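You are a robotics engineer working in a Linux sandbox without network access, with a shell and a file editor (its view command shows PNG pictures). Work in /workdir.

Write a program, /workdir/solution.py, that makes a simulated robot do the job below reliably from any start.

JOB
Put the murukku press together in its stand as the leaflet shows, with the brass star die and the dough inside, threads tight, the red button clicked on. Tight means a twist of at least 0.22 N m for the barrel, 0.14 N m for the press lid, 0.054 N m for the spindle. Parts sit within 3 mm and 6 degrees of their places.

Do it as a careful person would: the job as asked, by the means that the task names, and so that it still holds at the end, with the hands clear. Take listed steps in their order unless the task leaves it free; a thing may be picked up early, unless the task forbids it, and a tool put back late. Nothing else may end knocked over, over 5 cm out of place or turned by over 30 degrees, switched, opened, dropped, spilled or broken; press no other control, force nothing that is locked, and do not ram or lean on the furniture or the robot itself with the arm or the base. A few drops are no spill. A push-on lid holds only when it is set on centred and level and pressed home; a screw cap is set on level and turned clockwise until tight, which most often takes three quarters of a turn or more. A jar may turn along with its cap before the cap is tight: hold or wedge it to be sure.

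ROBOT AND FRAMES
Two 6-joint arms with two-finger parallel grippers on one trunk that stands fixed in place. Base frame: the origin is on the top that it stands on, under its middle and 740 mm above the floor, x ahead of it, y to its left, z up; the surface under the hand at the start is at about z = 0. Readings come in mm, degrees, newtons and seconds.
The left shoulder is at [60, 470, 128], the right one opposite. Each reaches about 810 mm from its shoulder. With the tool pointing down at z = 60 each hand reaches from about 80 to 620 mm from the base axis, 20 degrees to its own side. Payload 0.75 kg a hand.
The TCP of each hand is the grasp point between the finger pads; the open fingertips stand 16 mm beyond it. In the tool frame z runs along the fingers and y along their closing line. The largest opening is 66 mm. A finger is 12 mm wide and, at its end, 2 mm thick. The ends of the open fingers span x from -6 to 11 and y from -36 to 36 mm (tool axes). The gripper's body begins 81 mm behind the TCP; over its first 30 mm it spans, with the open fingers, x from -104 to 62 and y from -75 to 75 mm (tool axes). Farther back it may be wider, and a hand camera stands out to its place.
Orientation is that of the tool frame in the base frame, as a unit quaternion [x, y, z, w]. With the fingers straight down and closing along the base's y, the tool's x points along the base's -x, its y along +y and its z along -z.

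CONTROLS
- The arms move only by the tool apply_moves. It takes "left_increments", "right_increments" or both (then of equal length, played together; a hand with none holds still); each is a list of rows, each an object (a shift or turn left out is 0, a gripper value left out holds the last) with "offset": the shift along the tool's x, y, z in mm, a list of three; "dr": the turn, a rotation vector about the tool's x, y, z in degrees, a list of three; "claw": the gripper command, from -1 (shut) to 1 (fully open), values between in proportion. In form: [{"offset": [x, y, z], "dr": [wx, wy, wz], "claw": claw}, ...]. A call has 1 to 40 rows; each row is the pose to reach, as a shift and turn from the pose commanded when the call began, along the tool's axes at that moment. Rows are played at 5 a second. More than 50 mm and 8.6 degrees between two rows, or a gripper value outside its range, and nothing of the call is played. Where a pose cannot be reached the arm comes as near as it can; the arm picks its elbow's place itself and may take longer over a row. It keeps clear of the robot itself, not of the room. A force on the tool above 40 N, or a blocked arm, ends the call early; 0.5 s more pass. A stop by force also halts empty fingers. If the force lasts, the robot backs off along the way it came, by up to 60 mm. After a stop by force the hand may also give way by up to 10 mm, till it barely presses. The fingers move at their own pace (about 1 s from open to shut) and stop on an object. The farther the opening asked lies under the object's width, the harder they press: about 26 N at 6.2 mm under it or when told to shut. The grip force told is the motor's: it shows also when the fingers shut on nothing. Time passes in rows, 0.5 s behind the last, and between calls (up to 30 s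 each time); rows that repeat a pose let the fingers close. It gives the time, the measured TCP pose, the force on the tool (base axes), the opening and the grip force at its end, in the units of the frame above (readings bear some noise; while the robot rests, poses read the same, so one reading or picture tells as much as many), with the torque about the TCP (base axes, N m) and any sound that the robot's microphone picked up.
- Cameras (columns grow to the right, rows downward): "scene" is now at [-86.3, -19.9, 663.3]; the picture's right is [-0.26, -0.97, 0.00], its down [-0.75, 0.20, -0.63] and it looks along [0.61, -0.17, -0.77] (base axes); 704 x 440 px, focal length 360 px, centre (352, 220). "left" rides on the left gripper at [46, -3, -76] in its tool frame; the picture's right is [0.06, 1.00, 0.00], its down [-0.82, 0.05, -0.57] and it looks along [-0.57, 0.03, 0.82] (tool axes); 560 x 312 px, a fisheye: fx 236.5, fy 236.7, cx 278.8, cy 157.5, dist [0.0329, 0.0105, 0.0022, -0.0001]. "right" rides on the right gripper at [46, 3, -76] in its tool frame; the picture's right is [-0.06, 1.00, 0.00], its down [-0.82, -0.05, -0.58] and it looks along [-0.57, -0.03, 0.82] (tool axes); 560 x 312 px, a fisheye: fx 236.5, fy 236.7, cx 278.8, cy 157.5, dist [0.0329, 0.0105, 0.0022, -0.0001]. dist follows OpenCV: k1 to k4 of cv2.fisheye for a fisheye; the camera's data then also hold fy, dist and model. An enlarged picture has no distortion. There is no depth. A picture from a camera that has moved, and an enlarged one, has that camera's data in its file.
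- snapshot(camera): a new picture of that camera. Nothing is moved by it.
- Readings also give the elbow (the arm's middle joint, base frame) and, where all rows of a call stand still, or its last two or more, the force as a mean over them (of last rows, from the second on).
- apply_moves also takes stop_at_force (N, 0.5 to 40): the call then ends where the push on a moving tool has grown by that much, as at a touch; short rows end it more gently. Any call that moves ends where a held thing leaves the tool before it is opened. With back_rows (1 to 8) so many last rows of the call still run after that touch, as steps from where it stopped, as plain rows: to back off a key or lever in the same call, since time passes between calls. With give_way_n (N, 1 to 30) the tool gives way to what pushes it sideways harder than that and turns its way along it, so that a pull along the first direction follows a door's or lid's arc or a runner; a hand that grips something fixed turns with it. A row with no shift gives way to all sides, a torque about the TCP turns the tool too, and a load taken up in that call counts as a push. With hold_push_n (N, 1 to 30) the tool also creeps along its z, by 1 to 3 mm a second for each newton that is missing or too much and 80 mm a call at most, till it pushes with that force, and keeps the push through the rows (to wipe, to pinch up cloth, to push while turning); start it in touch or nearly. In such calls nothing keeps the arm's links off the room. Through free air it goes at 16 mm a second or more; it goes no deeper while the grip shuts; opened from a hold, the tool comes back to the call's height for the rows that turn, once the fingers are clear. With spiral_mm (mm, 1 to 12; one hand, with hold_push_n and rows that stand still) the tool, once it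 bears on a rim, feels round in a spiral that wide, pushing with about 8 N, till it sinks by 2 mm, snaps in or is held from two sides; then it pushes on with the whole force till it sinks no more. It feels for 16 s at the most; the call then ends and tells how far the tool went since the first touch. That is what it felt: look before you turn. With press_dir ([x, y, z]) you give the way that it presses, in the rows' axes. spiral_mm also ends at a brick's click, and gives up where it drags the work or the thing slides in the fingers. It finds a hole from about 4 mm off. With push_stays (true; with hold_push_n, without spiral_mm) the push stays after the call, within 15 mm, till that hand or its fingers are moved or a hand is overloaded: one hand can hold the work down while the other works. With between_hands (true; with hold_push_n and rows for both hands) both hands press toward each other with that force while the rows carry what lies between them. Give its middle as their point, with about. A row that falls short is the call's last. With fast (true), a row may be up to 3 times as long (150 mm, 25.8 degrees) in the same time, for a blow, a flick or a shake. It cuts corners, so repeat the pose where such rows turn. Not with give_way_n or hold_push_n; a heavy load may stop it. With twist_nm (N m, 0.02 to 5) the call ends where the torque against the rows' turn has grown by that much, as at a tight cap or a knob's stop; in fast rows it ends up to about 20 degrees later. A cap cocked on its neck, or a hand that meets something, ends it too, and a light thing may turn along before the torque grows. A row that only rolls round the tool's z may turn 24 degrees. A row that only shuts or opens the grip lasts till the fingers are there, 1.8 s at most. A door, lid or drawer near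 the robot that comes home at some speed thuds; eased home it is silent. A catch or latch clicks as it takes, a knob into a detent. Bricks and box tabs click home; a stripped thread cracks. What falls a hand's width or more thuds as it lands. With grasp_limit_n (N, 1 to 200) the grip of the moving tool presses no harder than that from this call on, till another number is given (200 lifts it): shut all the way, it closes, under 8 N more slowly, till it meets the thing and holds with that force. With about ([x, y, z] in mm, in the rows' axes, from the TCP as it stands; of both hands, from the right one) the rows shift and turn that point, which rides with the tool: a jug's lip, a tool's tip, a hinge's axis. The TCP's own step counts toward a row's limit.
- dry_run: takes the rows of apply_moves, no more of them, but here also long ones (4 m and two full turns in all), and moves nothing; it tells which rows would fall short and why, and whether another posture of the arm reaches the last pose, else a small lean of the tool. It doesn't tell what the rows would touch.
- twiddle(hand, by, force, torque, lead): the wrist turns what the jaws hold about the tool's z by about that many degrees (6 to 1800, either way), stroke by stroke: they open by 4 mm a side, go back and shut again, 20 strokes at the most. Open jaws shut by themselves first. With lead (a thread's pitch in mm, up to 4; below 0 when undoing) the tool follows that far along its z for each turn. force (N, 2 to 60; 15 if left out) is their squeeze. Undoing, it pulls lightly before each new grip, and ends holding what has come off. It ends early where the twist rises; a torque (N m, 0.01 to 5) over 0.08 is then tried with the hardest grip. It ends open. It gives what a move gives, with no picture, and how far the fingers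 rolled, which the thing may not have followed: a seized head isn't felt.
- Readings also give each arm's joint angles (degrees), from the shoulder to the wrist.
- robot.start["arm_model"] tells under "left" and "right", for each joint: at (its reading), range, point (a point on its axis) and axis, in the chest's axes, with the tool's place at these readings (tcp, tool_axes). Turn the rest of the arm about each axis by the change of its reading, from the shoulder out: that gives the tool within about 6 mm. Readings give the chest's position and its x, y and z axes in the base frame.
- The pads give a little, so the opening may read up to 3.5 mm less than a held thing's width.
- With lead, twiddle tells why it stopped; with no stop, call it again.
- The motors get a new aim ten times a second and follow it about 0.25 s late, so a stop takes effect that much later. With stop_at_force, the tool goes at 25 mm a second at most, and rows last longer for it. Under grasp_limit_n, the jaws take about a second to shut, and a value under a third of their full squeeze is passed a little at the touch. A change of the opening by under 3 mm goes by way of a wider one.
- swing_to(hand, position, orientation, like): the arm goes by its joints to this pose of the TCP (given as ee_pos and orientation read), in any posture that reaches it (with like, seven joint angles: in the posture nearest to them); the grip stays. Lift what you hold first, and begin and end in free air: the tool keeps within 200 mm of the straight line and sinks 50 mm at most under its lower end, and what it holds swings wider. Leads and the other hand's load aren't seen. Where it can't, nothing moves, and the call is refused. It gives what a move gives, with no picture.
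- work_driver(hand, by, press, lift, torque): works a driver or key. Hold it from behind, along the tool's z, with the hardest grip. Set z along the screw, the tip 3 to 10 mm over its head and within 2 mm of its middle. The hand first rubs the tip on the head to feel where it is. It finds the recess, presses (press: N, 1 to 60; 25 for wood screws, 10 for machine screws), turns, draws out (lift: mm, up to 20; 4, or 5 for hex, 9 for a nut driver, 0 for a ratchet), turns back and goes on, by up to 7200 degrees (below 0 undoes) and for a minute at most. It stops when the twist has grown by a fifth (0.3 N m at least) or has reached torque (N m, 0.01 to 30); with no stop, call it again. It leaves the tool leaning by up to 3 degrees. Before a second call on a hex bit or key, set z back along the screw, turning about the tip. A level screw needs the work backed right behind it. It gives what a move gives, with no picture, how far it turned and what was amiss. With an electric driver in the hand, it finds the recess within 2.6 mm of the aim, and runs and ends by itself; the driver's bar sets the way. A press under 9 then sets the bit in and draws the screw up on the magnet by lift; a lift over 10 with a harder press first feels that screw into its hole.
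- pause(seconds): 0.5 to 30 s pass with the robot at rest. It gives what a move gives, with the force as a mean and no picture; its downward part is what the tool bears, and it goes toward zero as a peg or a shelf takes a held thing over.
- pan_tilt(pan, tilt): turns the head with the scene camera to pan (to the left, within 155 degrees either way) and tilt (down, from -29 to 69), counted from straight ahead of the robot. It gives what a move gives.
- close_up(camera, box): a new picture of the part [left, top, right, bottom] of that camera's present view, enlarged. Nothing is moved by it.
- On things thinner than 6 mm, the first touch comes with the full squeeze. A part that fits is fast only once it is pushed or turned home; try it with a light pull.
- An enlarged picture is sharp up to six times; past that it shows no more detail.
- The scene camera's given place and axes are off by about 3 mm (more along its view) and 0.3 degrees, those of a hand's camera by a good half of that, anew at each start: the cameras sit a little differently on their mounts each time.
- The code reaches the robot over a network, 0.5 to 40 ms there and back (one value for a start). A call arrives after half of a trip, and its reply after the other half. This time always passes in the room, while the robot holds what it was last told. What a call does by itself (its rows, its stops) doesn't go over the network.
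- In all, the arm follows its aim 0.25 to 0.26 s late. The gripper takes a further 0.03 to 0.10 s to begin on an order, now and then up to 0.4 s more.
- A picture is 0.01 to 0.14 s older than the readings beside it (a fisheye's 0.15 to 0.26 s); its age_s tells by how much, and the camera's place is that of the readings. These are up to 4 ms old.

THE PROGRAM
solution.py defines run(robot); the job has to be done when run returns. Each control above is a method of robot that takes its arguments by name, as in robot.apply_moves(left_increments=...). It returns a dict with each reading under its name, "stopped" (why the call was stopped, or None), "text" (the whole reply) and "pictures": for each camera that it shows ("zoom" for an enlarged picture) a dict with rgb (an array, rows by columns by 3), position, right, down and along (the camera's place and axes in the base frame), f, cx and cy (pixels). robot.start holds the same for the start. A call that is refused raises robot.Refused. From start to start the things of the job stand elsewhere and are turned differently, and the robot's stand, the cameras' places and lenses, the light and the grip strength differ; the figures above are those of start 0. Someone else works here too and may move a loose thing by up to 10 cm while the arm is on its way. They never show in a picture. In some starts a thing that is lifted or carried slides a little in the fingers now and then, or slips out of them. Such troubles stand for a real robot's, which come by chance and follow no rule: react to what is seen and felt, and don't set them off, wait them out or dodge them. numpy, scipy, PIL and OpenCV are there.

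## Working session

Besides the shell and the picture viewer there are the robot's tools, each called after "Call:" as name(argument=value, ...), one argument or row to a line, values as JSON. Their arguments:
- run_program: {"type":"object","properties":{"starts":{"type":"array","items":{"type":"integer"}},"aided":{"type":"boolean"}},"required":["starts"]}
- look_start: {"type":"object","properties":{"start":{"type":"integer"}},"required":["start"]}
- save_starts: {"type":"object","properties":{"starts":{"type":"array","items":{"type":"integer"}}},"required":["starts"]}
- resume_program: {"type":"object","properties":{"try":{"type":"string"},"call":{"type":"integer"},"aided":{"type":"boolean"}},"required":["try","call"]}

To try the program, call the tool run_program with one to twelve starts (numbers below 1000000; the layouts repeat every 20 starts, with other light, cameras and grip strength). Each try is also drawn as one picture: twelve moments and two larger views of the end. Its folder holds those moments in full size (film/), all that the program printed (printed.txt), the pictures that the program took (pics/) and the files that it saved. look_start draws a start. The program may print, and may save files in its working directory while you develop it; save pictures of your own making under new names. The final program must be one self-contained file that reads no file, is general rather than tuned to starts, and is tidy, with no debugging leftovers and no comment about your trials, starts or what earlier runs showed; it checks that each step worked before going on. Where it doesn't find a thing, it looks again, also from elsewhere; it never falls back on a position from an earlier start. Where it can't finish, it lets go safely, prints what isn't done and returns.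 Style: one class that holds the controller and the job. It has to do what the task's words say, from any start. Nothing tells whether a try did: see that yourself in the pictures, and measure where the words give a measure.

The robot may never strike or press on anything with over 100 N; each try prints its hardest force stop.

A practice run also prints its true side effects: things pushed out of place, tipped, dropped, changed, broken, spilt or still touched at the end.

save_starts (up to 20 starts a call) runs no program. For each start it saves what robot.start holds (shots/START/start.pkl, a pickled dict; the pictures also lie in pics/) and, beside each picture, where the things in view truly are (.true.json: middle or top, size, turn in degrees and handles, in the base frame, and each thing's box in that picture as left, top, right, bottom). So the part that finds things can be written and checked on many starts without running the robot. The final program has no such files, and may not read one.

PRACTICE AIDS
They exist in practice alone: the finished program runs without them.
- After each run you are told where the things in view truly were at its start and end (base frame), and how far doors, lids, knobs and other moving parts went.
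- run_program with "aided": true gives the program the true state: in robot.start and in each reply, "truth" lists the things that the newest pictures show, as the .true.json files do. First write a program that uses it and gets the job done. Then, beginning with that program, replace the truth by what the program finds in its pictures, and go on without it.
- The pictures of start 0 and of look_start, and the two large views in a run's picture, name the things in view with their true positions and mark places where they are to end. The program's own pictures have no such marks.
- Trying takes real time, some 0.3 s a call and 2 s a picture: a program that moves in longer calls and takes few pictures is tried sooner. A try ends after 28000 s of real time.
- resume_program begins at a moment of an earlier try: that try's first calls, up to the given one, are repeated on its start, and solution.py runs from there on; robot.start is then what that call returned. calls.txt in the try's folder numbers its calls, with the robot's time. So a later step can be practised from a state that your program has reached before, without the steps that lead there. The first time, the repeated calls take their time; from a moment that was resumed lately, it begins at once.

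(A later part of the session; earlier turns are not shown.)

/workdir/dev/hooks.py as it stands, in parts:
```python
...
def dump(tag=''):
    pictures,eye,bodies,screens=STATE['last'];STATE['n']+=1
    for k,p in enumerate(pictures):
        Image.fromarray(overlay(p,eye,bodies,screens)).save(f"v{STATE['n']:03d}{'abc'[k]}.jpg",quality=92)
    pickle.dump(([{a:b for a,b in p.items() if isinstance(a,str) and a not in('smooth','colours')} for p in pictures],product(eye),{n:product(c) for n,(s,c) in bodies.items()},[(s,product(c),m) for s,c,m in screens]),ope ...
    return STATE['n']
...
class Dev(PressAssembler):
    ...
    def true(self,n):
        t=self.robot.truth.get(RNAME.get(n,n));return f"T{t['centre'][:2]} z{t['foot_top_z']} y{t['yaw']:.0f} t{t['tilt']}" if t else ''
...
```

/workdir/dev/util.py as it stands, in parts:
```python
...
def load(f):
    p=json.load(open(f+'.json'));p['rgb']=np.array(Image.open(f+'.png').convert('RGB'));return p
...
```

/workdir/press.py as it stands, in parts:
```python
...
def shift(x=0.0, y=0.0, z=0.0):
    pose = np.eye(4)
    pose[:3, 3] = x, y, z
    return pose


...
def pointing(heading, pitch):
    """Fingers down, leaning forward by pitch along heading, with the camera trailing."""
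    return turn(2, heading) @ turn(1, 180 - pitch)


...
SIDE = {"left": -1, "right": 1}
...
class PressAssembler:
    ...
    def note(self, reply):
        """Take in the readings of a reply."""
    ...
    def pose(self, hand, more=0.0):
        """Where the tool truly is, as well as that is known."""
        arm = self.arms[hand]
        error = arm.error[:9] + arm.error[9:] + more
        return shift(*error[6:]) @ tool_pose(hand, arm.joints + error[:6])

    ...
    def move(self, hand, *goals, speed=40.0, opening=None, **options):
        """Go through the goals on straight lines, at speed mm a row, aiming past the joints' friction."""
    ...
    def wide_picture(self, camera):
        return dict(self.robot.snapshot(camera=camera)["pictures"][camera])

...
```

View /workdir/start0/pics/000_scene.png

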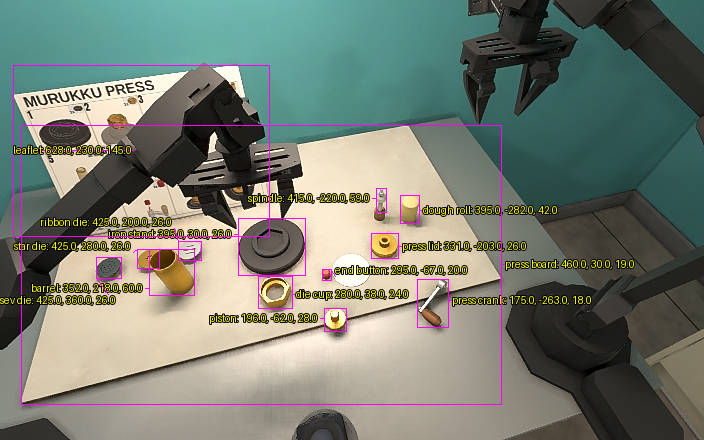

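```bash
cd /workdir && ls runs && ls runs/017_start16 | head -30 && cat runs/017_start16/log.txt | cut -c1-220 && ls shots/0 shots/0/pics && python3 -c "
import json
d=json.load(open('shots/0/pics/000_scene.true.json'))
print(d.keys())
for t in d['things']:print(t)
"
```

```text
002_start11
003_start17
004_start17
005_start17
006_start1
006_start12
006_start15
006_start4
006_start7
006_start9
007_start15
008_start15
008_start17
009_start15
010_start15
010_start16
011_start13
011_start16
012_start16
012_start8
013_start15
013_start16
014_start16
015_start13
015_start16
016_start16
017_start16
017_start17
018_start16
018_start17
calls.txt
cp_lid.pkl
cp_spindle.pkl
cp_spindle_in.pkl
cp_spindle_left.pkl
cp_spindle_over.pkl
cp_spindle_turned.pkl
film
film.png
log.txt
looks.txt
pics
printed.txt
replies.txt
solution.py
v001.pkl
v001a.jpg
v002.pkl
v002a.jpg
v003.pkl
v003a.jpg
v003b.jpg
v004.pkl
v004a.jpg
v005.pkl
v005a.jpg
v006.pkl
v006a.jpg
v007.pkl
v007a.jpg
PLAN cup 0.08 left [57. 30. 77.  1. 63. -3.] pitch 10
took c24 t33 F[-2.4, 1.3, -6.4] Mz0.1 w53.3 [212.8 380.1 45.5] tilt -0.2,0.1 yaw -91 cup:T[211.0, 379.0] z[45.0, 69.0] y-91 t0
aligned [-0.4  0.1  0.6]
over c39 t50 F[-7.1, 8.8, -2.3] Mz0.1 w53.3 [344.6 30.1 44.6] tilt 0.0,0.1 yaw -150 cup:T[344.0, 31.0] z[46.0, 72.0] y-150 t1
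peck c42 t52 F[-0.2, 0.3, 0.3] Mz0.1 w53.3 [346.1 28.0 36.8] tilt -0.4,0.4 yaw -150 cup:T[345.0, 29.0] z[37.0, 62.0] y-150 t1
peck c57 t64 F[-0.3, 2.3, 0.6] Mz-0.04 w53.3 [345.8 29.4 34.0] tilt -0.1,-0.1 yaw -150 cup:T[345.0, 30.0] z[34.0, 60.0] y-150 t1
done c60 t67 F[-0.1, 0.3, -4.1] Mz-0.06 w63.4 [343.8 31.0 93.0] tilt -4.8,8.9 yaw -60 cup:T[345.0, 30.0] z[30.0, 54.0] y-150 t0
PLAN star die 0.01 left [58. 30. 77. -1. 63.  8.] pitch 10
took c70 t80 F[-0.8, 0.9, -5.1] Mz-0.11 w45.2 [376.2 282.0 58.2] tilt 0.1,-0.3 yaw -92 star die:T[375.0, 282.0] z[59.0, 62.0] y-90 t0
aligned [-0.9  0.1 -0.3]
over c94 t100 F[-6.1, 6.9, 1.9] Mz-0.01 w45.2 [344.1 30.1 59.7] tilt 0.1,-0.1 yaw -100 star die:T[344.0, 31.0] z[61.0, 65.0] y-99 t1
done c97 t104 F[-0.2, 0.1, -3.9] Mz0.01 w51.1 [345.5 31.7 98.5] tilt -6.6,6.5 yaw -48 star die:T[344.0, 30.0] z[43.0, 46.0] y-95 t0
PLAN barrel 0.0 left [58. 27. 67. -1. 76.  8.] pitch 10
took c109 t119 F[0.4, 1.2, -6.8] Mz-0.02 w46.7 [166.8 167.3 43.1] tilt 0.3,-0.8 yaw 29 barrel:T[167.0, 166.0] z[43.0, 138.0] y30 t1
aligned [0.1 0.  0.1]
over c134 t140 F[-1.9, 3.1, -2.1] Mz-0.11 w46.7 [345.1 30.0 58.1] tilt 0.1,-0.0 yaw 50 barrel:T[343.0, 30.0] z[57.0, 153.0] y51 t1
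done c139 t146 F[-5.2, 8.4, -4.8] Mz-0.02 w59.0 [342.4 28.6 171.4] tilt -7.3,7.1 yaw -49 barrel:T[345.0, 30.0] z[52.0, 147.0] y51 t0
lean 0.0
stroke0 c150 t166 F[-3.2, 6.2, -0.1] Mz0.14 w47.6 [344.1 31.3 116.5] tilt 0.2,-0.3 yaw 167 barrel:T[344.0, 31.0] z[50.0, 146.0] y122 t0 cup:T[345.0, 31.0] z[30.0, 54.0] y-150 t0
stroke1 c160 t186 F[-3.4, 4.5, 0.3] Mz0.11 w47.1 [344.9 30.1 120.3] tilt -0.1,-0.0 yaw 163 barrel:T[345.0, 30.0] z[49.0, 144.0] y-167 t0 cup:T[345.0, 30.0] z[30.0, 54.0] y-153 t0
stroke2 c168 t203 F[2.9, -5.8, 0.2] Mz0.1 w46.8 [346.3 30.9 115.0] tilt 0.1,0.3 yaw 165 barrel:T[346.0, 31.0] z[47.0, 143.0] y-95 t1 cup:T[345.0, 30.0] z[30.0, 55.0] y-152 t1
stroke3 c179 t220 F[3.5, -5.5, 4.4] Mz-0.32 w46.8 [345.5 29.6 115.1] tilt 0.2,0.3 yaw -132 stopped in row 31 (left hand): the torque grew by the amount asked; th barrel:T[345.0, 30.0] z[46.0, 141.0] y39 t0 cup:T[345.0, 3
curve 0.7:0.16 1.5:0.25 3.1:0.2 3.7:0.71
tight c185 t225 F[1.5, -5.7, 3.1] Mz0.71 w46.8 [345.5 30.0 115.2] tilt 0.3,0.2 yaw -136 barrel:T[345.0, 30.0] z[46.0, 141.0] y35 t0
end c190 t235 F[-7.5, 12.4, -4.7] Mz-0.07 w63.6 [345.6 29.9 159.8] tilt 0.3,-0.5 yaw -55 barrel:T[345.0, 30.0] z[46.0, 141.0] y35 t0 cup:T[345.0, 30.0] z[30.0, 54.0] y-153 t0
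PLAN dough 0.16 right [60. 31. 51. -0. 78.  0.] pitch 20
took c204 t258 F[-0.2, 0.8, -6.1] Mz-0.07 w37.0 [271.0 -392.5 45.1] tilt 0.7,0.4 yaw 24 dough:T[273.0, -392.0] z[44.0, 104.0] y28 t1
aligned [-0.5 -0.3 -2.4]
over c216 t274 F[3.0, 4.4, -0.7] Mz-0.02 w37.0 [344.5 29.7 143.6] tilt 0.3,-0.3 yaw 71 dough:T[343.0, 29.0] z[145.0, 206.0] y74 t0
in c218 t277 F[7.8, 12.0, 2.1] Mz0.09 w37.0 [345.7 30.4 103.5] tilt -0.4,-0.2 yaw 70 dough:T[344.0, 29.0] z[104.0, 164.0] y74 t1
done c221 t279 F[-7.3, -12.4, -5.2] Mz0.08 w42.5 [343.0 24.9 199.0] tilt -9.3,-16.5 yaw 64 dough:T[344.0, 28.0] z[46.0, 106.0] y73 t0
PLAN piston 0.16 right [60. 30. 57. -0. 72.  0.] pitch 20
took c238 t296 F[-0.2, 0.1, -6.9] Mz-0.01 w14.7 [442.0 -292.2 45.2] tilt -0.1,0.1 yaw 87 piston:T[440.0, -293.0] z[45.0, 77.0] y86 t0
aligned [ 0.2 -0.8 -0.9]
over c249 t308 F[8.7, 12.7, 0.6] Mz-0.02 w14.7 [345.2 29.2 144.1] tilt 0.2,-0.1 yaw 120 piston:T[343.0, 29.0] z[145.0, 177.0] y120 t1
done c253 t313 F[-6.6, -10.1, -4.2] Mz0.06 w20.0 [342.4 26.1 183.2] tilt -9.8,-16.8 yaw 60 piston:T[345.0, 30.0] z[106.0, 138.0] y121 t0
PLAN lid 0.0 left [58. 27. 62. -1. 81.  8.] pitch 10
took c269 t338 F[0.5, 0.5, -5.6] Mz-0.07 w21.4 [147.3 65.5 39.7] tilt 0.2,-1.1 yaw -28 lid:T[148.0, 65.0] z[39.0, 69.0] y-27 t1
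aligned [ 0.3 -0.   1.7]
over c285 t353 F[3.7, -4.5, -2.2] Mz0.11 w21.4 [345.3 30.0 145.7] tilt 0.2,-0.1 yaw 0 lid:T[343.0, 29.0] z[145.0, 174.0] y1 t1
done c290 t358 F[-6.2, 10.5, -5.2] Mz0.03 w29.3 [342.8 26.1 200.5] tilt -6.6,8.9 yaw -50 lid:T[344.0, 27.0] z[136.0, 170.0] y1 t6
lean 0.0
stroke0 c306 t386 F[-3.3, 4.2, -2.1] Mz0.06 w56.3 [340.8 30.3 144.0] tilt -0.4,-0.0 yaw 162 lid:T[342.0, 28.0] z[141.0, 173.0] y71 t3 barrel:T[345.0, 30.0] z[46.0, 141.0] y35 t0
stroke1 c321 t409 F[-1.7, 2.5, -0.6] Mz0.12 w55.0 [346.9 31.3 134.9] tilt 0.4,0.0 yaw 164 lid:T[344.0, 31.0] z[135.0, 164.0] y146 t1 barrel:T[345.0, 31.0] z[46.0, 142.0] y35 t1
stroke2 c327 t426 F[3.5, -4.9, 2.1] Mz0.09 w55.0 [345.0 30.2 134.3] tilt -0.1,-0.2 yaw 166 lid:T[345.0, 30.0] z[134.0, 162.0] y-144 t0 barrel:T[345.0, 30.0] z[46.0, 141.0] y35 t0
stroke3 c333 t443 F[1.0, -2.1, 0.0] Mz0.11 w56.3 [344.9 29.5 132.9] tilt 0.1,-0.1 yaw 166 lid:T[346.0, 29.0] z[132.0, 161.0] y-73 t1 barrel:T[345.0, 30.0] z[46.0, 141.0] y35 t1
stroke4 c339 t457 F[7.3, -10.2, 7.4] Mz-0.31 w54.6 [345.9 30.6 132.4] tilt 0.1,-0.3 yaw -113 stopped in row 28 (left hand): the torque grew by the amount asked; th lid:T[345.0, 30.0] z[131.0, 159.0] y81 t0 barrel:T[345.0
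curve 0.0:0.14 1.4:0.29 2.8:0.29 4.5:0.37
tight c345 t463 F[3.2, -5.7, 3.3] Mz0.37 w54.6 [346.0 30.6 132.4] tilt 0.2,-0.2 yaw -117 lid:T[345.0, 30.0] z[131.0, 159.0] y77 t0
end c350 t474 F[-4.3, 6.2, -2.0] Mz-0.08 w66.2 [343.4 29.1 175.9] tilt 0.6,-0.4 yaw -56 lid:T[345.0, 30.0] z[131.0, 159.0] y77 t0 barrel:T[345.0, 30.0] z[46.0, 141.0] y35 t0
CHECKPOINT lid call 351 t=475.4
PLAN spindle 0.65 right [60. 23. 62. -0. 66.  0.] pitch 30
took c363 t499 F[-0.5, -0.9, -5.4] Mz0.08 w20.7 [365.8 -221.4 45.4] tilt -0.1,0.3 yaw -90 spindle:T[366.0, -221.0] z[45.0, 140.0] y-89 t3
aligned [-0.2  0.1  0.7]
over c383 t518 F[1.6, 1.3, -1.3] Mz0.1 w20.6 [344.8 30.1 162.7] tilt 0.1,0.0 yaw -70 spindle:T[344.0, 30.0] z[163.0, 257.0] y-69 t1
CHECKPOINT spindle_over call 384 t=519.6
in c388 t522 F[-2.0, -1.1, 6.6] Mz0.04 w20.6 [345.6 31.1 159.6] tilt 0.6,1.0 yaw -70 spindle:T[345.0, 31.0] z[159.0, 253.0] y-69 t1 lid:T[345.0, 30.0] z[131.0, 159.0] y77 t0
CHECKPOINT spindle_in call 389 t=524.1
turn c392 t526 F[5.5, 10.8, 6.7] Mz0.08 w20.6 [346.0 31.0 159.6] tilt -0.8,-1.1 yaw -81 spindle:T[345.0, 30.0] z[159.0, 253.0] y-81 t1 lid:T[345.0, 30.0] z[131.0, 159.0] y77 t0
turn c395 t529 F[-3.5, -11.6, -0.5] Mz0.11 w20.6 [345.9 30.5 159.4] tilt -0.6,-0.3 yaw -94 spindle:T[345.0, 30.0] z[159.0, 253.0] y-93 t0 lid:T[345.0, 30.0] z[131.0, 159.0] y77 t0
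turn c398 t532 F[-3.1, -12.0, -0.7] Mz0.13 w20.6 [346.1 30.4 159.1] tilt -0.6,-0.2 yaw -105 spindle:T[345.0, 30.0] z[159.0, 253.0] y-105 t0 lid:T[345.0, 30.0] z[131.0, 159.0] y77 t0
CHECKPOINT spindle_turned call 399 t=534.3
loose c401 t536 F[-5.8, -12.9, -5.4] Mz0.08 w24.5 [341.9 29.1 148.7] tilt 0.6,1.2 yaw -106 spindle:T[345.0, 30.0] z[159.0, 253.0] y-105 t0
looser c403 t536 F[-4.7, -12.0, -5.5] Mz0.11 w30.6 [341.6 29.5 148.9] tilt 0.5,1.2 yaw -105 spindle:T[345.0, 30.0] z[159.0, 253.0] y-105 t0
done c406 t539 F[-6.5, -14.4, -7.8] Mz-0.06 w36.5 [340.3 29.3 253.1] tilt -22.8,-8.9 yaw 23 spindle:T[345.0, 30.0] z[159.0, 253.0] y-105 t0
CHECKPOINT spindle_left call 409 t=550.2
lean 0.0
stroke0 c428 t590 F[-1.3, 0.0, -2.6] Mz0.1 w16.5 [345.3 30.4 198.6] tilt 0.2,0.3 yaw 163 spindle:T[345.0, 30.0] z[156.0, 250.0] y-35 t0 lid:T[345.0, 30.0] z[131.0, 159.0] y77 t0
stroke1 c438 t613 F[-6.5, 10.8, -6.4] Mz0.12 w14.3 [344.4 33.3 189.4] tilt 0.8,-0.5 yaw 163 spindle:T[345.0, 32.0] z[153.0, 247.0] y37 t1 lid:T[345.0, 32.0] z[131.0, 160.0] y77 t1
stroke2 c449 t631 F[-2.4, 2.3, -4.4] Mz0.09 w15.6 [345.0 31.7 189.4] tilt 0.5,-0.4 yaw 163 spindle:T[345.0, 32.0] z[150.0, 244.0] y107 t1 lid:T[345.0, 31.0] z[131.0, 160.0] y77 t1
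stroke3 c458 t653 F[5.7, -9.2, 0.3] Mz0.08 w15.2 [346.1 31.0 185.0] tilt 0.2,-0.4 yaw 164 spindle:T[346.0, 31.0] z[146.0, 240.0] y179 t0 lid:T[345.0, 30.0] z[131.0, 159.0] y77 t0
stroke4 c466 t669 F[-8.0, 12.2, -2.0] Mz-0.18 w15.1 [344.7 30.3 182.4] tilt 0.1,-0.1 yaw -175 stopped in row 35 (left hand): the torque grew by the amount asked; th spindle:T[345.0, 30.0] z[143.0, 237.0] y-84 t0 lid:T[34
curve -0.1:0.16 1.3:0.33
tight c470 t672 F[4.7, -8.1, 4.3] Mz0.33 w15.1 [345.0 30.4 182.2] tilt 0.1,-0.2 yaw -176 spindle:T[345.0, 30.0] z[143.0, 237.0] y-85 t0
end c475 t678 F[-6.6, 10.9, -6.4] Mz-0.06 w36.0 [346.8 29.6 255.0] tilt -3.9,6.3 yaw -55 spindle:T[345.0, 30.0] z[143.0, 237.0] y-85 t0 lid:T[345.0, 30.0] z[131.0, 159.0] y76 t0
CHECKPOINT spindle call 476 t=679.5
shots/0:
pics
start.pkl

shots/0/pics:
000_left.json
000_left.png
000_left.true.json
000_right.json
000_right.png
000_right.true.json
000_scene.json
000_scene.png
000_scene.true.json
dict_keys(['time_s', 'things'])
{'name': 'die cup', 'centre': [280.0, 38.0, 24.0], 'size': [54.0, 62.0, 24.0], 'yaw': -2.0, 'tilt': 0, 'foot_top_z': [12.0, 36.0], 'box': [258, 276, 292, 308]}
{'name': 'star die', 'centre': [425.0, 280.0, 26.0], 'size': [47.0, 47.0, 3.0], 'yaw': -90.0, 'tilt': 0, 'foot_top_z': [24.0, 27.0], 'box': [137, 249, 159, 268]}
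{'name': 'dough roll', 'centre': [395.0, -282.0, 42.0], 'size': [38.0, 38.0, 60.0], 'yaw': 179.0, 'tilt': 0, 'foot_top_z': [12.0, 72.0], 'box': [400, 195, 419, 223]}
{'name': 'piston', 'centre': [196.0, -62.0, 28.0], 'size': [41.0, 41.0, 32.0], 'yaw': 110.0, 'tilt': 0, 'foot_top_z': [12.0, 44.0], 'box': [324, 308, 346, 331]}
{'name': 'press crank', 'centre': [175.0, -263.0, 18.0], 'size': [85.0, 23.0, 47.0], 'yaw': 122.0, 'tilt': 87, 'foot_top_z': [-5.0, 41.0], 'box': [417, 279, 448, 327]}
{'name': 'barrel', 'centre': [352.0, 218.0, 60.0], 'size': [48.0, 48.0, 95.0], 'yaw': 50.0, 'tilt': 0, 'foot_top_z': [12.0, 107.0], 'box': [149, 249, 194, 295]}
{'name': 'press lid', 'centre': [331.0, -203.0, 26.0], 'size': [57.0, 57.0, 28.0], 'yaw': 109.0, 'tilt': 0, 'foot_top_z': [12.0, 40.0], 'box': [371, 233, 398, 258]}
{'name': 'spindle', 'centre': [415.0, -220.0, 59.0], 'size': [22.0, 22.0, 94.0], 'yaw': -90.0, 'tilt': 0, 'foot_top_z': [12.0, 106.0], 'box': [376, 188, 386, 212]}
{'name': 'end button', 'centre': [295.0, -67.0, 20.0], 'size': [18.0, 18.0, 16.0], 'yaw': 25.0, 'tilt': 0, 'foot_top_z': [12.0, 28.0], 'box': [322, 269, 331, 280]}
{'name': 'iron stand', 'centre': [395.0, 30.0, 26.0], 'size': [140.0, 140.0, 28.0], 'yaw': -90.0, 'tilt': 0, 'foot_top_z': [12.0, 40.0], 'box': [238, 218, 305, 275]}
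{'name': 'press board', 'centre': [460.0, 30.0, 19.0], 'size': [880.0, 530.0, 37.0], 'yaw': -90.0, 'tilt': 0, 'foot_top_z': [0.0, 37.0], 'box': [21, 125, 501, 404]}
{'name': 'ribbon die', 'centre': [425.0, 200.0, 26.0], 'size': [47.0, 47.0, 3.0], 'yaw': -90.0, 'tilt': 0, 'foot_top_z': [24.0, 27.0], 'box': [178, 241, 201, 260]}
{'name': 'leaflet', 'centre': [628.0, 230.0, 145.0], 'size': [420.0, 193.0, 265.0], 'yaw': -90.0, 'tilt': 0, 'foot_top_z': [12.0, 277.0], 'box': [13, 65, 269, 236]}
{'name': 'sev die', 'centre': [425.0, 360.0, 26.0], 'size': [47.0, 47.0, 3.0], 'yaw': -90.0, 'tilt': 0, 'foot_top_z': [24.0, 27.0], 'box': [96, 257, 121, 278]}
```

```bash
cd /workdir && ls runs/002_start11/pics | head -60 | tr '\n' ' '; cat runs/002_start11/solution.py | head -40; python3 - <<'E'
import glob,json
from PIL import Image
for f in sorted(glob.glob('runs/002_start11/pics/*.png')):
    j=json.load(open(f[:-4]+'.json')) if glob.glob(f[:-4]+'.json') else {}
    print(f[-16:],Image.open(f).size,j.get('f'),j.get('cx'),j.get('cy'),j.get('along'))
E
```

```text
000_left.json 000_left.png 000_right.json 000_right.png 000_scene.json 000_scene.png ics/000_left.png (560, 312) 236.5 278.8 157.5 [0.5645, 0.0442, -0.8242]
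cs/000_right.png (560, 312) 236.5 278.8 157.5 [0.5654, -0.0423, -0.8237]
cs/000_scene.png (704, 440) 320.3 352.0 220.0 [0.5061, 0.0143, -0.8624]cat: runs/002_start11/solution.py: No such file or directory
```

```bash
cd /workdir && ls runs/003_start17 runs/004_start17 | head -30; python3 - <<'E'
import glob,json
from PIL import Image
n=0
for f in sorted(glob.glob('runs/00[3-6]*/pics/*.png')):
    j=json.load(open(f[:-4]+'.json')) if glob.glob(f[:-4]+'.json') else {}
    if 'scene' in f or ('zoom' in f and j.get('position',[0,0,0])[2]>550):
        print(f,Image.open(f).size,j.get('f'),j.get('cx'),j.get('cy'),j.get('position'),j.get('along'));n+=1
        if n>24:break
import pickle
for i in range(20):
    s=pickle.load(open(f'shots/{i}/start.pkl','rb'));p=s['pictures']['scene'];print(i,round(p['f']),[round(v) for v in p['position']],s.get('head pan, tilt'),end=' | ')
print(s.keys())
E
```

```text
runs/003_start17:
film
film.png
pics
printed.txt
solution.py

runs/004_start17:
barrel.png
calls.txt
die_cup.png
dough_roll.png
end_button.png
film
film.png
iron_stand.png
leaf.png
leaf00.png
leaf01.png
leaf10.png
leaf11.png
pics
piston.png
press_crank.png
press_lid.png
printed.txt
solution.py
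spindle.png
star_die.png
runs/003_start17/pics/000_scene.png (704, 440) 265.0 352.0 220.0 [-92.5, -15.8, 654.3] [0.5206, -0.1219, -0.845]
runs/004_start17/pics/000_scene.png (704, 440) 265.0 352.0 220.0 [-92.5, -15.8, 654.3] [0.5206, -0.1219, -0.845]
runs/004_start17/pics/001_zoom.png (704, 440) 890.1 929.7 530.7 [-92.5, -15.8, 654.3] [0.5206, -0.1218, -0.845]
runs/004_start17/pics/002_zoom.png (704, 440) 1554.8 1654.4 956.3 [-92.5, -15.8, 654.3] [0.5206, -0.1218, -0.845]
runs/004_start17/pics/003_zoom.png (704, 440) 1554.8 1067.7 956.3 [-92.5, -15.8, 654.3] [0.5206, -0.1218, -0.845]
runs/004_start17/pics/004_zoom.png (704, 440) 1534.3 1637.3 567.4 [-92.5, -15.8, 654.3] [0.5206, -0.1218, -0.845]
runs/004_start17/pics/005_zoom.png (704, 440) 1534.3 1058.3 567.4 [-92.5, -15.8, 654.3] [0.5206, -0.1218, -0.845]
runs/004_start17/pics/006_zoom.png (704, 440) 1665.8 804.6 314.3 [-92.5, -15.8, 654.3] [0.5206, -0.1218, -0.845]
runs/004_start17/pics/007_zoom.png (704, 440) 2650.2 472.0 -100.0 [-92.5, -15.8, 654.3] [0.5206, -0.1218, -0.845]
runs/004_start17/pics/008_zoom.png (704, 440) 3068.6 2227.8 335.8 [-92.5, -15.8, 654.3] [0.5206, -0.1218, -0.845]
runs/004_start17/pics/009_zoom.png (704, 440) 2159.4 1166.8 32.6 [-92.5, -15.8, 654.3] [0.5206, -0.1218, -0.845]
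runs/004_start17/pics/010_zoom.png (704, 440) 3331.7 220.0 113.1 [-92.5, -15.8, 654.3] [0.5206, -0.1218, -0.845]
runs/004_start17/pics/011_zoom.png (704, 440) 3068.6 572.0 810.5 [-92.5, -15.8, 654.3] [0.5206, -0.1218, -0.845]
runs/004_start17/pics/012_zoom.png (704, 440) 2990.0 233.5 744.6 [-92.5, -15.8, 654.3] [0.5206, -0.1218, -0.845]
runs/004_start17/pics/013_zoom.png (704, 440) 2332.2 -158.4 704.0 [-92.5, -15.8, 654.3] [0.5206, -0.1218, -0.845]
runs/004_start17/pics/014_zoom.png (704, 440) 4164.6 -590.9 440.0 [-92.5, -15.8, 654.3] [0.5206, -0.1218, -0.845]
runs/004_start17/pics/015_zoom.png (704, 440) 2776.4 456.8 419.0 [-92.5, -15.8, 654.3] [0.5206, -0.1218, -0.845]
runs/005_start17/pics/000_scene.png (704, 440) 265.0 352.0 220.0 [-92.5, -15.8, 654.3] [0.5206, -0.1219, -0.845]
runs/006_start1/pics/000_scene.png (704, 440) 293.3 352.0 220.0 [-90.0, -10.1, 655.9] [0.5486, -0.0791, -0.8323]
runs/006_start1/pics/024_scene.png (704, 440) 293.3 352.0 220.0 [-90.0, -10.1, 655.9] [0.5486, -0.0791, -0.8323]
runs/006_start1/pics/026_scene.png (704, 440) 293.3 352.0 220.0 [-90.0, -10.1, 655.9] [0.5486, -0.0791, -0.8323]
runs/006_start12/pics/000_scene.png (704, 440) 288.7 352.0 220.0 [-86.1, 0.2, 659.9] [0.5987, 0.0011, -0.801]
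runs/006_start12/pics/024_scene.png (704, 440) 288.7 352.0 220.0 [-86.1, 0.1, 659.9] [0.5987, 0.0012, -0.801]
runs/006_start12/pics/026_scene.png (704, 440) 288.7 352.0 220.0 [-86.1, 0.1, 659.9] [0.5987, 0.0012, -0.801]
runs/006_start15/pics/000_scene.png (704, 440) 323.6 352.0 220.0 [-82.1, 4.0, 665.7] [0.657, 0.034, -0.7531]
0 360 [-86, -20, 663] [-15.1, 50.7] | 1 293 [-90, -10, 656] [-8.2, 56.3] | 2 302 [-96, 17, 651] [14.7, 60.3] | 3 270 [-84, 19, 667] [13.9, 48.1] | 4 338 [-89, 12, 657] [9.7, 55.2] | 5 359 [-89, 10, 658] [8.3, 55.0] | 6 315 [-95, 19, 653] [15.9, 58.9] | 7 335 [-93, 3, 652] [2.9, 59.6] | 8 267 [-92, -2, 653] [-1.5, 58.9] | 9 334 [-92, 6, 653] [4.8, 58.8] | 10 265 [-100, 15, 647] [14.4, 63.7] | 11 320 [-93, 2, 652] [1.6, 59.6] | 12 289 [-86, 0, 660] [0.1, 53.2] | 13 280 [-93, -6, 653] [-5.3, 59.2] | 14 284 [-81, -2, 667] [-1.5, 47.9] | 15 324 [-82, 4, 666] [3.0, 48.9] | 16 320 [-100, 2, 645] [2.2, 65.8] | 17 265 [-92, -16, 654] [-13.2, 57.7] | 18 265 [-94, -14, 652] [-11.7, 59.4] | 19 315 [-86, -18, 663] [-13.4, 51.1] | dict_keys(['stopped', 'text', 'time', 'left_ee_pos', 'left_orientation', 'left_wrist_force', 'left_torque', 'left_gripper_width', 'left_grip_force', 'left_joint angles', 'left_elbow', 'right_ee_pos', 'right_orientation', 'right_wrist_force', 'right_torque', 'right_gripper_width', 'right_grip_force', 'right_joint angles', 'right_elbow', 'chest position', 'chest axes', 'head pan, tilt', 'pictures', 'arm_model'])
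```

```bash
cd /workdir && python3 - <<'E'
import pickle
for i in range(20):
    s=pickle.load(open(f'shots/{i}/start.pkl','rb'));print(i,[round(v) for v in s['left_ee_pos']+s['right_ee_pos']],end=' | ')
E
cat > solution.py <<'E'
import sys; sys.path.insert(0,'/workdir/dev')
from hooks import *
def run(robot):
    s=Dev(robot);s.things={}
    for h in SIDE:
        s.move(h,shift(300,-480*SIDE[h],250)@pointing(0,10))
    r=s.note(robot.pan_tilt(pan=0,tilt=57))
    wide=s.wide_picture('scene');f=1150.;k=wide['f']/f
    can=np.zeros((880,2112,3),np.uint8)
    for row in range(2):
        for col in range(3):
            l=wide['cx']+(col*704-1056)*k;t=wide['cy']+(row*440-440)*k
            z=robot.close_up(camera='scene',box=[int(l-1),int(t-1),int(l+704*k+2),int(t+440*k+2)])['pictures']['zoom']
            m=f/z['f'];M=np.array([[m,0,1056-col*704-.5-m*(z['cx']-.5)],[0,m,440-row*440-.5-m*(z['cy']-.5)]])
            can[row*440:row*440+440,col*704:col*704+704]=cv2.warpAffine(z['rgb'],M,(704,440),borderMode=cv2.BORDER_REPLICATE)
    pic=dict(wide,rgb=can,f=f,cx=1056.,cy=440.)
    pickle.dump((pic,wide,{h:(s.wide_picture(h),s.pose(h)) for h in SIDE}),open('survey.pkl','wb'));Image.fromarray(can).save('survey.jpg')
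E
```

```text
0 [287, 34, 257, 318, -359, 341] | 1 [338, 102, 249, 346, -234, 226] | 2 [288, -1, 223, 389, -357, 276] | 3 [395, 468, 202, 304, -287, 332] | 4 [325, 139, 269, 313, -162, 226] | 5 [341, 93, 260, 322, -143, 274] | 6 [340, 96, 258, 319, -151, 262] | 7 [338, 98, 224, 324, -139, 225] | 8 [347, 63, 224, 306, -284, 290] | 9 [341, 93, 257, 302, -185, 290] | 10 [283, 55, 260, 290, -203, 281] | 11 [322, 145, 225, 322, -146, 226] | 12 [344, 77, 224, 360, -210, 226] | 13 [288, -2, 224, 379, -400, 271] | 14 [341, 88, 224, 326, -262, 275] | 15 [331, 122, 225, 356, -218, 226] | 16 [344, 75, 224, 290, -203, 283] | 17 [395, 471, 202, 294, -298, 326] | 18 [319, 151, 225, 320, -148, 225] | 19 [347, 64, 223, 326, -260, 227] | 
```

Call:
run_program(
  starts=[0,1,2,3,4,5,6,7,8,9],
  aided=true,
)

```text
start 0: the program ran to its end; ended at 6 s after 12 calls; force stops 0; side effects: none; picture: runs/019_start0/film.png
truly, at the start (base frame, mm): die cup middle [280.0, 38.0, 24.0], turned -2.0 degrees; star die middle [425.0, 280.0, 26.0], turned -90.0 degrees; dough roll middle [395.0, -282.0, 42.0], turned 179.0 degrees; piston middle [196.0, -62.0, 28.0], turned 110.0 degrees; press crank middle [175.0, -263.0, 18.0], turned 122.0 degrees; barrel middle [352.0, 218.0, 60.0], turned 50.0 degrees; press lid middle [331.0, -203.0, 26.0], turned 109.0 degrees; spindle middle [415.0, -220.0, 59.0], turned -90.0 degrees; end button middle [295.0, -67.0, 20.0], turned 25.0 degrees; iron stand middle [395.0, 30.0, 26.0], turned -90.0 degrees; press board middle [460.0, 30.0, 19.0], turned -90.0 degrees; ribbon die middle [425.0, 200.0, 26.0], turned -90.0 degrees; leaflet middle [628.0, 230.0, 145.0], turned -90.0 degrees; sev die middle [425.0, 360.0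, 26.0], turned -90.0 degrees
truly, at the end (base frame, mm): die cup middle [280.0, 38.0, 24.0], turned -2.0 degrees; star die middle [425.0, 280.0, 26.0], turned -90.0 degrees; dough roll middle [395.0, -282.0, 42.0], turned 179.0 degrees; piston middle [196.0, -62.0, 28.0], turned 110.0 degrees; press crank middle [175.0, -263.0, 18.0], turned 122.0 degrees; barrel middle [352.0, 218.0, 60.0], turned 50.0 degrees; press lid middle [331.0, -203.0, 26.0], turned 109.0 degrees; spindle middle [415.0, -220.0, 59.0], turned -90.0 degrees; end button middle [295.0, -67.0, 20.0], turned 25.0 degrees; sev die middle [425.0, 360.0, 26.0], turned -90.0 degrees; ribbon die middle [425.0, 200.0, 26.0], turned -90.0 degrees; leaflet middle [628.0, 230.0, 145.0], turned -90.0 degrees

start 1: the program ran to its end; ended at 6 s after 12 calls; force stops 0; side effects: none; picture: runs/019_start1/film.png
truly, at the start (base frame, mm): die cup middle [184.0, 182.0, 21.0], turned 152.0 degrees; star die middle [425.0, 330.0, 26.0], turned -90.0 degrees; dough roll middle [212.0, 73.0, 42.0], turned 2.0 degrees; piston middle [373.0, -61.0, 28.0], turned 46.0 degrees; press crank middle [534.0, -247.0, 36.0], turned -108.0 degrees; barrel middle [336.0, 333.0, 60.0], turned -81.0 degrees; press lid middle [451.0, -33.0, 26.0], turned 89.0 degrees; spindle middle [415.0, -170.0, 59.0], turned -90.0 degrees; end button middle [505.0, -313.0, 20.0], turned 81.0 degrees; iron stand middle [395.0, 80.0, 26.0], turned -90.0 degrees; press board middle [460.0, 80.0, 19.0], turned -90.0 degrees; ribbon die middle [425.0, 250.0, 26.0], turned -90.0 degrees; leaflet middle [628.0, 280.0, 145.0], turned -90.0 degrees; sev die middle [425.0, 410.0, 26.0], turned -90.0 degrees
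truly, at the end (base frame, mm): die cup middle [184.0, 182.0, 21.0], turned 152.0 degrees; star die middle [425.0, 330.0, 26.0], turned -90.0 degrees; dough roll middle [212.0, 73.0, 42.0], turned 2.0 degrees; piston middle [373.0, -61.0, 28.0], turned 46.0 degrees; press crank middle [534.0, -247.0, 36.0], turned -108.0 degrees; barrel middle [336.0, 333.0, 60.0], turned -81.0 degrees; press lid middle [451.0, -33.0, 26.0], turned 89.0 degrees; spindle middle [415.0, -170.0, 59.0], turned -90.0 degrees; end button middle [505.0, -313.0, 20.0], turned 81.0 degrees; sev die middle [425.0, 410.0, 26.0], turned -90.0 degrees; ribbon die middle [425.0, 250.0, 26.0], turned -90.0 degrees; leaflet middle [628.0, 280.0, 145.0], turned -90.0 degrees

start 2: the program ran to its end; ended at 7 s after 12 calls; force stops 0; side effects: none; picture: runs/019_start2/film.png
truly, at the start (base frame, mm): die cup middle [200.0, 101.0, 24.0], turned 13.0 degrees; star die middle [425.0, 330.0, 26.0], turned -90.0 degrees; dough roll middle [376.0, -311.0, 42.0], turned -88.0 degrees; piston middle [182.0, -8.0, 23.0], turned -144.0 degrees; press crank middle [438.0, -327.0, 36.0], turned 91.0 degrees; barrel middle [260.0, 329.0, 60.0], turned -172.0 degrees; press lid middle [196.0, -156.0, 26.0], turned 47.0 degrees; spindle middle [415.0, -170.0, 59.0], turned -90.0 degrees; end button middle [314.0, -243.0, 20.0], turned -106.0 degrees; iron stand middle [395.0, 80.0, 26.0], turned -90.0 degrees; press board middle [460.0, 80.0, 19.0], turned -90.0 degrees; ribbon die middle [425.0, 250.0, 26.0], turned -90.0 degrees
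truly, at the end (base frame, mm): die cup middle [200.0, 101.0, 24.0], turned 13.0 degrees; star die middle [425.0, 330.0, 26.0], turned -90.0 degrees; dough roll middle [376.0, -311.0, 42.0], turned -88.0 degrees; piston middle [182.0, -8.0, 23.0], turned -144.0 degrees; press crank middle [438.0, -327.0, 36.0], turned 91.0 degrees; barrel middle [260.0, 329.0, 60.0], turned -172.0 degrees; press lid middle [196.0, -156.0, 26.0], turned 47.0 degrees; spindle middle [415.0, -170.0, 59.0], turned -90.0 degrees; end button middle [314.0, -243.0, 20.0], turned -106.0 degrees; sev die middle [425.0, 410.0, 26.0], turned -90.0 degrees; ribbon die middle [425.0, 250.0, 26.0], turned -90.0 degrees; leaflet middle [628.0, 280.0, 145.0], turned -90.0 degrees

start 3: the program ran to its end; ended at 5 s after 12 calls; force stops 0; side effects: none; picture: runs/019_start3/film.png
truly, at the start (base frame, mm): die cup middle [327.0, -86.0, 26.0], turned -96.0 degrees; star die middle [425.0, 330.0, 26.0], turned -90.0 degrees; dough roll middle [525.0, -110.0, 42.0], turned 55.0 degrees; piston middle [219.0, -46.0, 28.0], turned -164.0 degrees; press crank middle [220.0, -213.0, 36.0], turned -80.0 degrees; barrel middle [348.0, 338.0, 60.0], turned -107.0 degrees; press lid middle [355.0, -318.0, 26.0], turned -20.0 degrees; spindle middle [415.0, -170.0, 59.0], turned -90.0 degrees; end button middle [424.0, -330.0, 20.0], turned -40.0 degrees; sev die middle [425.0, 410.0, 26.0], turned -90.0 degrees; ribbon die middle [425.0, 250.0, 26.0], turned -90.0 degrees; leaflet middle [628.0, 280.0, 145.0], turned -90.0 degrees; iron stand middle [395.0, 80.0, 26.0], turned -90.0 degrees; press board middle [460.0, 80.0, 19.0], turned -90.0 degrees
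truly, at the end (base frame, mm): die cup middle [327.0, -86.0, 26.0], turned -96.0 degrees; star die middle [425.0, 330.0, 26.0], turned -90.0 degrees; dough roll middle [525.0, -110.0, 42.0], turned 55.0 degrees; piston middle [219.0, -46.0, 28.0], turned -164.0 degrees; press crank middle [220.0, -213.0, 36.0], turned -80.0 degrees; barrel middle [348.0, 338.0, 60.0], turned -107.0 degrees; press lid middle [355.0, -318.0, 26.0], turned -20.0 degrees; spindle middle [415.0, -170.0, 59.0], turned -90.0 degrees; end button middle [424.0, -330.0, 20.0], turned -40.0 degrees; sev die middle [425.0, 410.0, 26.0], turned -90.0 degrees; ribbon die middle [425.0, 250.0, 26.0], turned -90.0 degrees; leaflet middle [628.0, 280.0, 145.0], turned -90.0 degrees

start 4: the program ran to its end; ended at 6 s after 12 calls; force stops 0; side effects: none; picture: runs/019_start4/film.png
truly, at the start (base frame, mm): die cup middle [268.0, 230.0, 24.0], turned 168.0 degrees; star die middle [425.0, 330.0, 26.0], turned -90.0 degrees; dough roll middle [286.0, 142.0, 42.0], turned -142.0 degrees; piston middle [267.0, -92.0, 30.0], turned 33.0 degrees; press crank middle [364.0, -78.0, 36.0], turned -96.0 degrees; barrel middle [265.0, 388.0, 60.0], turned -144.0 degrees; press lid middle [385.0, -357.0, 26.0], turned 101.0 degrees; spindle middle [415.0, -170.0, 59.0], turned -90.0 degrees; end button middle [464.0, -194.0, 20.0], turned 175.0 degrees; iron stand middle [395.0, 80.0, 26.0], turned -90.0 degrees; ribbon die middle [425.0, 250.0, 26.0], turned -90.0 degrees; press board middle [460.0, 80.0, 19.0], turned -90.0 degrees; leaflet middle [628.0, 280.0, 145.0], turned -90.0 degrees; sev die middle [425.0, 410.0, 26.0], turned -90.0 degrees
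truly, at the end (base frame, mm): die cup middle [268.0, 230.0, 24.0], turned 168.0 degrees; star die middle [425.0, 330.0, 26.0], turned -90.0 degrees; dough roll middle [286.0, 142.0, 42.0], turned -142.0 degrees; piston middle [267.0, -92.0, 30.0], turned 33.0 degrees; press crank middle [364.0, -78.0, 36.0], turned -96.0 degrees; barrel middle [265.0, 388.0, 60.0], turned -144.0 degrees; press lid middle [385.0, -357.0, 26.0], turned 101.0 degrees; spindle middle [415.0, -170.0, 59.0], turned -90.0 degrees; end button middle [464.0, -194.0, 20.0], turned 175.0 degrees; sev die middle [425.0, 410.0, 26.0], turned -90.0 degrees; ribbon die middle [425.0, 250.0, 26.0], turned -90.0 degrees; leaflet middle [628.0, 280.0, 145.0], turned -90.0 degrees

start 5: the program ran to its end; ended at 7 s after 12 calls; force stops 0; side effects: none; picture: runs/019_start5/film.png
truly, at the start (base frame, mm): die cup middle [204.0, 14.0, 24.0], turned -179.0 degrees; star die middle [425.0, 330.0, 26.0], turned -90.0 degrees; dough roll middle [222.0, -140.0, 42.0], turned 58.0 degrees; piston middle [472.0, -348.0, 28.0], turned 84.0 degrees; press crank middle [513.0, -133.0, 36.0], turned 71.0 degrees; barrel middle [321.0, 400.0, 60.0], turned 14.0 degrees; press lid middle [525.0, 11.0, 26.0], turned -50.0 degrees; spindle middle [415.0, -170.0, 59.0], turned -90.0 degrees; end button middle [294.0, 14.0, 20.0], turned 63.0 degrees; iron stand middle [395.0, 80.0, 26.0], turned -90.0 degrees; press board middle [460.0, 80.0, 19.0], turned -90.0 degrees; ribbon die middle [425.0, 250.0, 26.0], turned -90.0 degrees; leaflet middle [628.0, 280.0, 145.0], turned -90.0 degrees; sev die middle [425.0, 410.0, 26.0], turned -90.0 degrees
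truly, at the end (base frame, mm): die cup middle [204.0, 14.0, 24.0], turned -179.0 degrees; star die middle [425.0, 330.0, 26.0], turned -90.0 degrees; dough roll middle [222.0, -140.0, 42.0], turned 58.0 degrees; piston middle [472.0, -348.0, 28.0], turned 84.0 degrees; press crank middle [513.0, -133.0, 36.0], turned 71.0 degrees; barrel middle [321.0, 400.0, 60.0], turned 14.0 degrees; press lid middle [525.0, 11.0, 26.0], turned -50.0 degrees; spindle middle [415.0, -170.0, 59.0], turned -90.0 degrees; end button middle [294.0, 14.0, 20.0], turned 63.0 degrees; sev die middle [425.0, 410.0, 26.0], turned -90.0 degrees; ribbon die middle [425.0, 250.0, 26.0], turned -90.0 degrees; leaflet middle [628.0, 280.0, 145.0], turned -90.0 degrees

start 6: the program ran to its end; ended at 7 s after 12 calls; force stops 0; side effects: none; picture: runs/019_start6/film.png
truly, at the start (base frame, mm): die cup middle [344.0, 296.0, 24.0], turned -146.0 degrees; star die middle [425.0, 280.0, 26.0], turned -90.0 degrees; dough roll middle [478.0, -129.0, 42.0], turned -131.0 degrees; piston middle [199.0, 23.0, 28.0], turned -176.0 degrees; press crank middle [292.0, -191.0, 36.0], turned -19.0 degrees; barrel middle [227.0, 124.0, 60.0], turned -178.0 degrees; press lid middle [226.0, -49.0, 26.0], turned 159.0 degrees; spindle middle [415.0, -220.0, 59.0], turned -90.0 degrees; end button middle [209.0, -143.0, 20.0], turned -14.0 degrees; iron stand middle [395.0, 30.0, 26.0], turned -90.0 degrees; ribbon die middle [425.0, 200.0, 26.0], turned -90.0 degrees; press board middle [460.0, 30.0, 19.0], turned -90.0 degrees; leaflet middle [628.0, 230.0, 145.0], turned -90.0 degrees; sev die middle [425.0, 360.0, 26.0], turned -90.0 degrees
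truly, at the end (base frame, mm): die cup middle [344.0, 296.0, 24.0], turned -146.0 degrees; star die middle [425.0, 280.0, 26.0], turned -90.0 degrees; dough roll middle [478.0, -129.0, 42.0], turned -131.0 degrees; piston middle [199.0, 23.0, 28.0], turned -176.0 degrees; press crank middle [292.0, -191.0, 36.0], turned -19.0 degrees; barrel middle [227.0, 124.0, 60.0], turned -178.0 degrees; press lid middle [226.0, -49.0, 26.0], turned 159.0 degrees; spindle middle [415.0, -220.0, 59.0], turned -90.0 degrees; end button middle [209.0, -143.0, 20.0], turned -14.0 degrees; sev die middle [425.0, 360.0, 26.0], turned -90.0 degrees; ribbon die middle [425.0, 200.0, 26.0], turned -90.0 degrees; leaflet middle [628.0, 230.0, 145.0], turned -90.0 degrees

start 7: the program ran to its end; ended at 7 s after 12 calls; force stops 0; side effects: none; picture: runs/019_start7/film.png
truly, at the start (base frame, mm): die cup middle [219.0, 33.0, 24.0], turned 70.0 degrees; star die middle [425.0, 330.0, 26.0], turned -90.0 degrees; dough roll middle [197.0, 195.0, 42.0], turned 176.0 degrees; piston middle [247.0, -248.0, 28.0], turned -35.0 degrees; press crank middle [403.0, -219.0, 36.0], turned 177.0 degrees; barrel middle [339.0, 303.0, 60.0], turned -103.0 degrees; press lid middle [204.0, -116.0, 26.0], turned -129.0 degrees; spindle middle [415.0, -170.0, 59.0], turned -90.0 degrees; end button middle [301.0, -29.0, 22.0], turned 35.0 degrees; iron stand middle [395.0, 80.0, 26.0], turned -90.0 degrees; press board middle [460.0, 80.0, 19.0], turned -90.0 degrees; ribbon die middle [425.0, 250.0, 26.0], turned -90.0 degrees; leaflet middle [628.0, 280.0, 145.0], turned -90.0 degrees; sev die middle [425.0, 410.0, 26.0], turned -90.0 degrees
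truly, at the end (base frame, mm): die cup middle [219.0, 33.0, 24.0], turned 70.0 degrees; star die middle [425.0, 330.0, 26.0], turned -90.0 degrees; dough roll middle [197.0, 195.0, 42.0], turned 176.0 degrees; piston middle [247.0, -248.0, 28.0], turned -35.0 degrees; press crank middle [403.0, -219.0, 36.0], turned 177.0 degrees; barrel middle [339.0, 303.0, 60.0], turned -103.0 degrees; press lid middle [204.0, -116.0, 26.0], turned -129.0 degrees; spindle middle [415.0, -170.0, 59.0], turned -90.0 degrees; end button middle [301.0, -29.0, 22.0], turned 35.0 degrees; sev die middle [425.0, 410.0, 26.0], turned -90.0 degrees; ribbon die middle [425.0, 250.0, 26.0], turned -90.0 degrees; leaflet middle [628.0, 280.0, 145.0], turned -90.0 degrees

start 8: the program ran to its end; ended at 6 s after 12 calls; force stops 0; side effects: none; picture: runs/019_start8/film.png
truly, at the start (base frame, mm): die cup middle [205.0, 208.0, 24.0], turned 135.0 degrees; star die middle [425.0, 280.0, 26.0], turned -90.0 degrees; dough roll middle [219.0, -198.0, 42.0], turned 53.0 degrees; piston middle [272.0, -322.0, 28.0], turned -147.0 degrees; press crank middle [539.0, -94.0, 36.0], turned 104.0 degrees; barrel middle [331.0, 273.0, 60.0], turned -81.0 degrees; press lid middle [440.0, -388.0, 26.0], turned -39.0 degrees; spindle middle [415.0, -220.0, 59.0], turned -90.0 degrees; end button middle [365.0, -133.0, 20.0], turned -58.0 degrees; iron stand middle [395.0, 30.0, 26.0], turned -90.0 degrees; press board middle [460.0, 30.0, 19.0], turned -90.0 degrees; ribbon die middle [425.0, 200.0, 26.0], turned -90.0 degrees; leaflet middle [628.0, 230.0, 145.0], turned -90.0 degrees; sev die middle [425.0, 360.0, 26.0], turned -90.0 degrees
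truly, at the end (base frame, mm): die cup middle [205.0, 208.0, 24.0], turned 135.0 degrees; star die middle [425.0, 280.0, 26.0], turned -90.0 degrees; dough roll middle [219.0, -198.0, 42.0], turned 53.0 degrees; piston middle [272.0, -322.0, 28.0], turned -147.0 degrees; press crank middle [539.0, -94.0, 36.0], turned 104.0 degrees; barrel middle [331.0, 273.0, 60.0], turned -81.0 degrees; press lid middle [440.0, -388.0, 26.0], turned -39.0 degrees; spindle middle [415.0, -220.0, 59.0], turned -90.0 degrees; end button middle [365.0, -133.0, 20.0], turned -58.0 degrees; sev die middle [425.0, 360.0, 26.0], turned -90.0 degrees; ribbon die middle [425.0, 200.0, 26.0], turned -90.0 degrees; leaflet middle [628.0, 230.0, 145.0], turned -90.0 degrees

start 9: the program ran to its end; ended at 7 s after 12 calls; force stops 0; side effects: none; picture: runs/019_start9/film.png
truly, at the start (base frame, mm): die cup middle [244.0, 167.0, 24.0], turned 94.0 degrees; star die middle [425.0, 330.0, 26.0], turned -90.0 degrees; dough roll middle [507.0, -246.0, 42.0], turned -151.0 degrees; piston middle [359.0, -80.0, 28.0], turned 5.0 degrees; press crank middle [487.0, -58.0, 36.0], turned 89.0 degrees; barrel middle [303.0, 391.0, 60.0], turned 70.0 degrees; press lid middle [208.0, -194.0, 26.0], turned 81.0 degrees; spindle middle [415.0, -170.0, 59.0], turned -90.0 degrees; end button middle [240.0, 6.0, 20.0], turned -104.0 degrees; iron stand middle [395.0, 80.0, 26.0], turned -90.0 degrees; press board middle [460.0, 80.0, 19.0], turned -90.0 degrees; ribbon die middle [425.0, 250.0, 26.0], turned -90.0 degrees; leaflet middle [628.0, 280.0, 145.0], turned -90.0 degrees; sev die middle [425.0, 410.0, 26.0], turned -90.0 degrees
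truly, at the end (base frame, mm): die cup middle [244.0, 167.0, 24.0], turned 94.0 degrees; star die middle [425.0, 330.0, 26.0], turned -90.0 degrees; dough roll middle [507.0, -246.0, 42.0], turned -151.0 degrees; piston middle [359.0, -80.0, 28.0], turned 5.0 degrees; press crank middle [487.0, -58.0, 36.0], turned 89.0 degrees; barrel middle [303.0, 391.0, 60.0], turned 70.0 degrees; press lid middle [208.0, -194.0, 26.0], turned 81.0 degrees; spindle middle [415.0, -170.0, 59.0], turned -90.0 degrees; end button middle [240.0, 6.0, 20.0], turned -104.0 degrees; sev die middle [425.0, 410.0, 26.0], turned -90.0 degrees; ribbon die middle [425.0, 250.0, 26.0], turned -90.0 degrees; leaflet middle [628.0, 280.0, 145.0], turned -90.0 degrees
```

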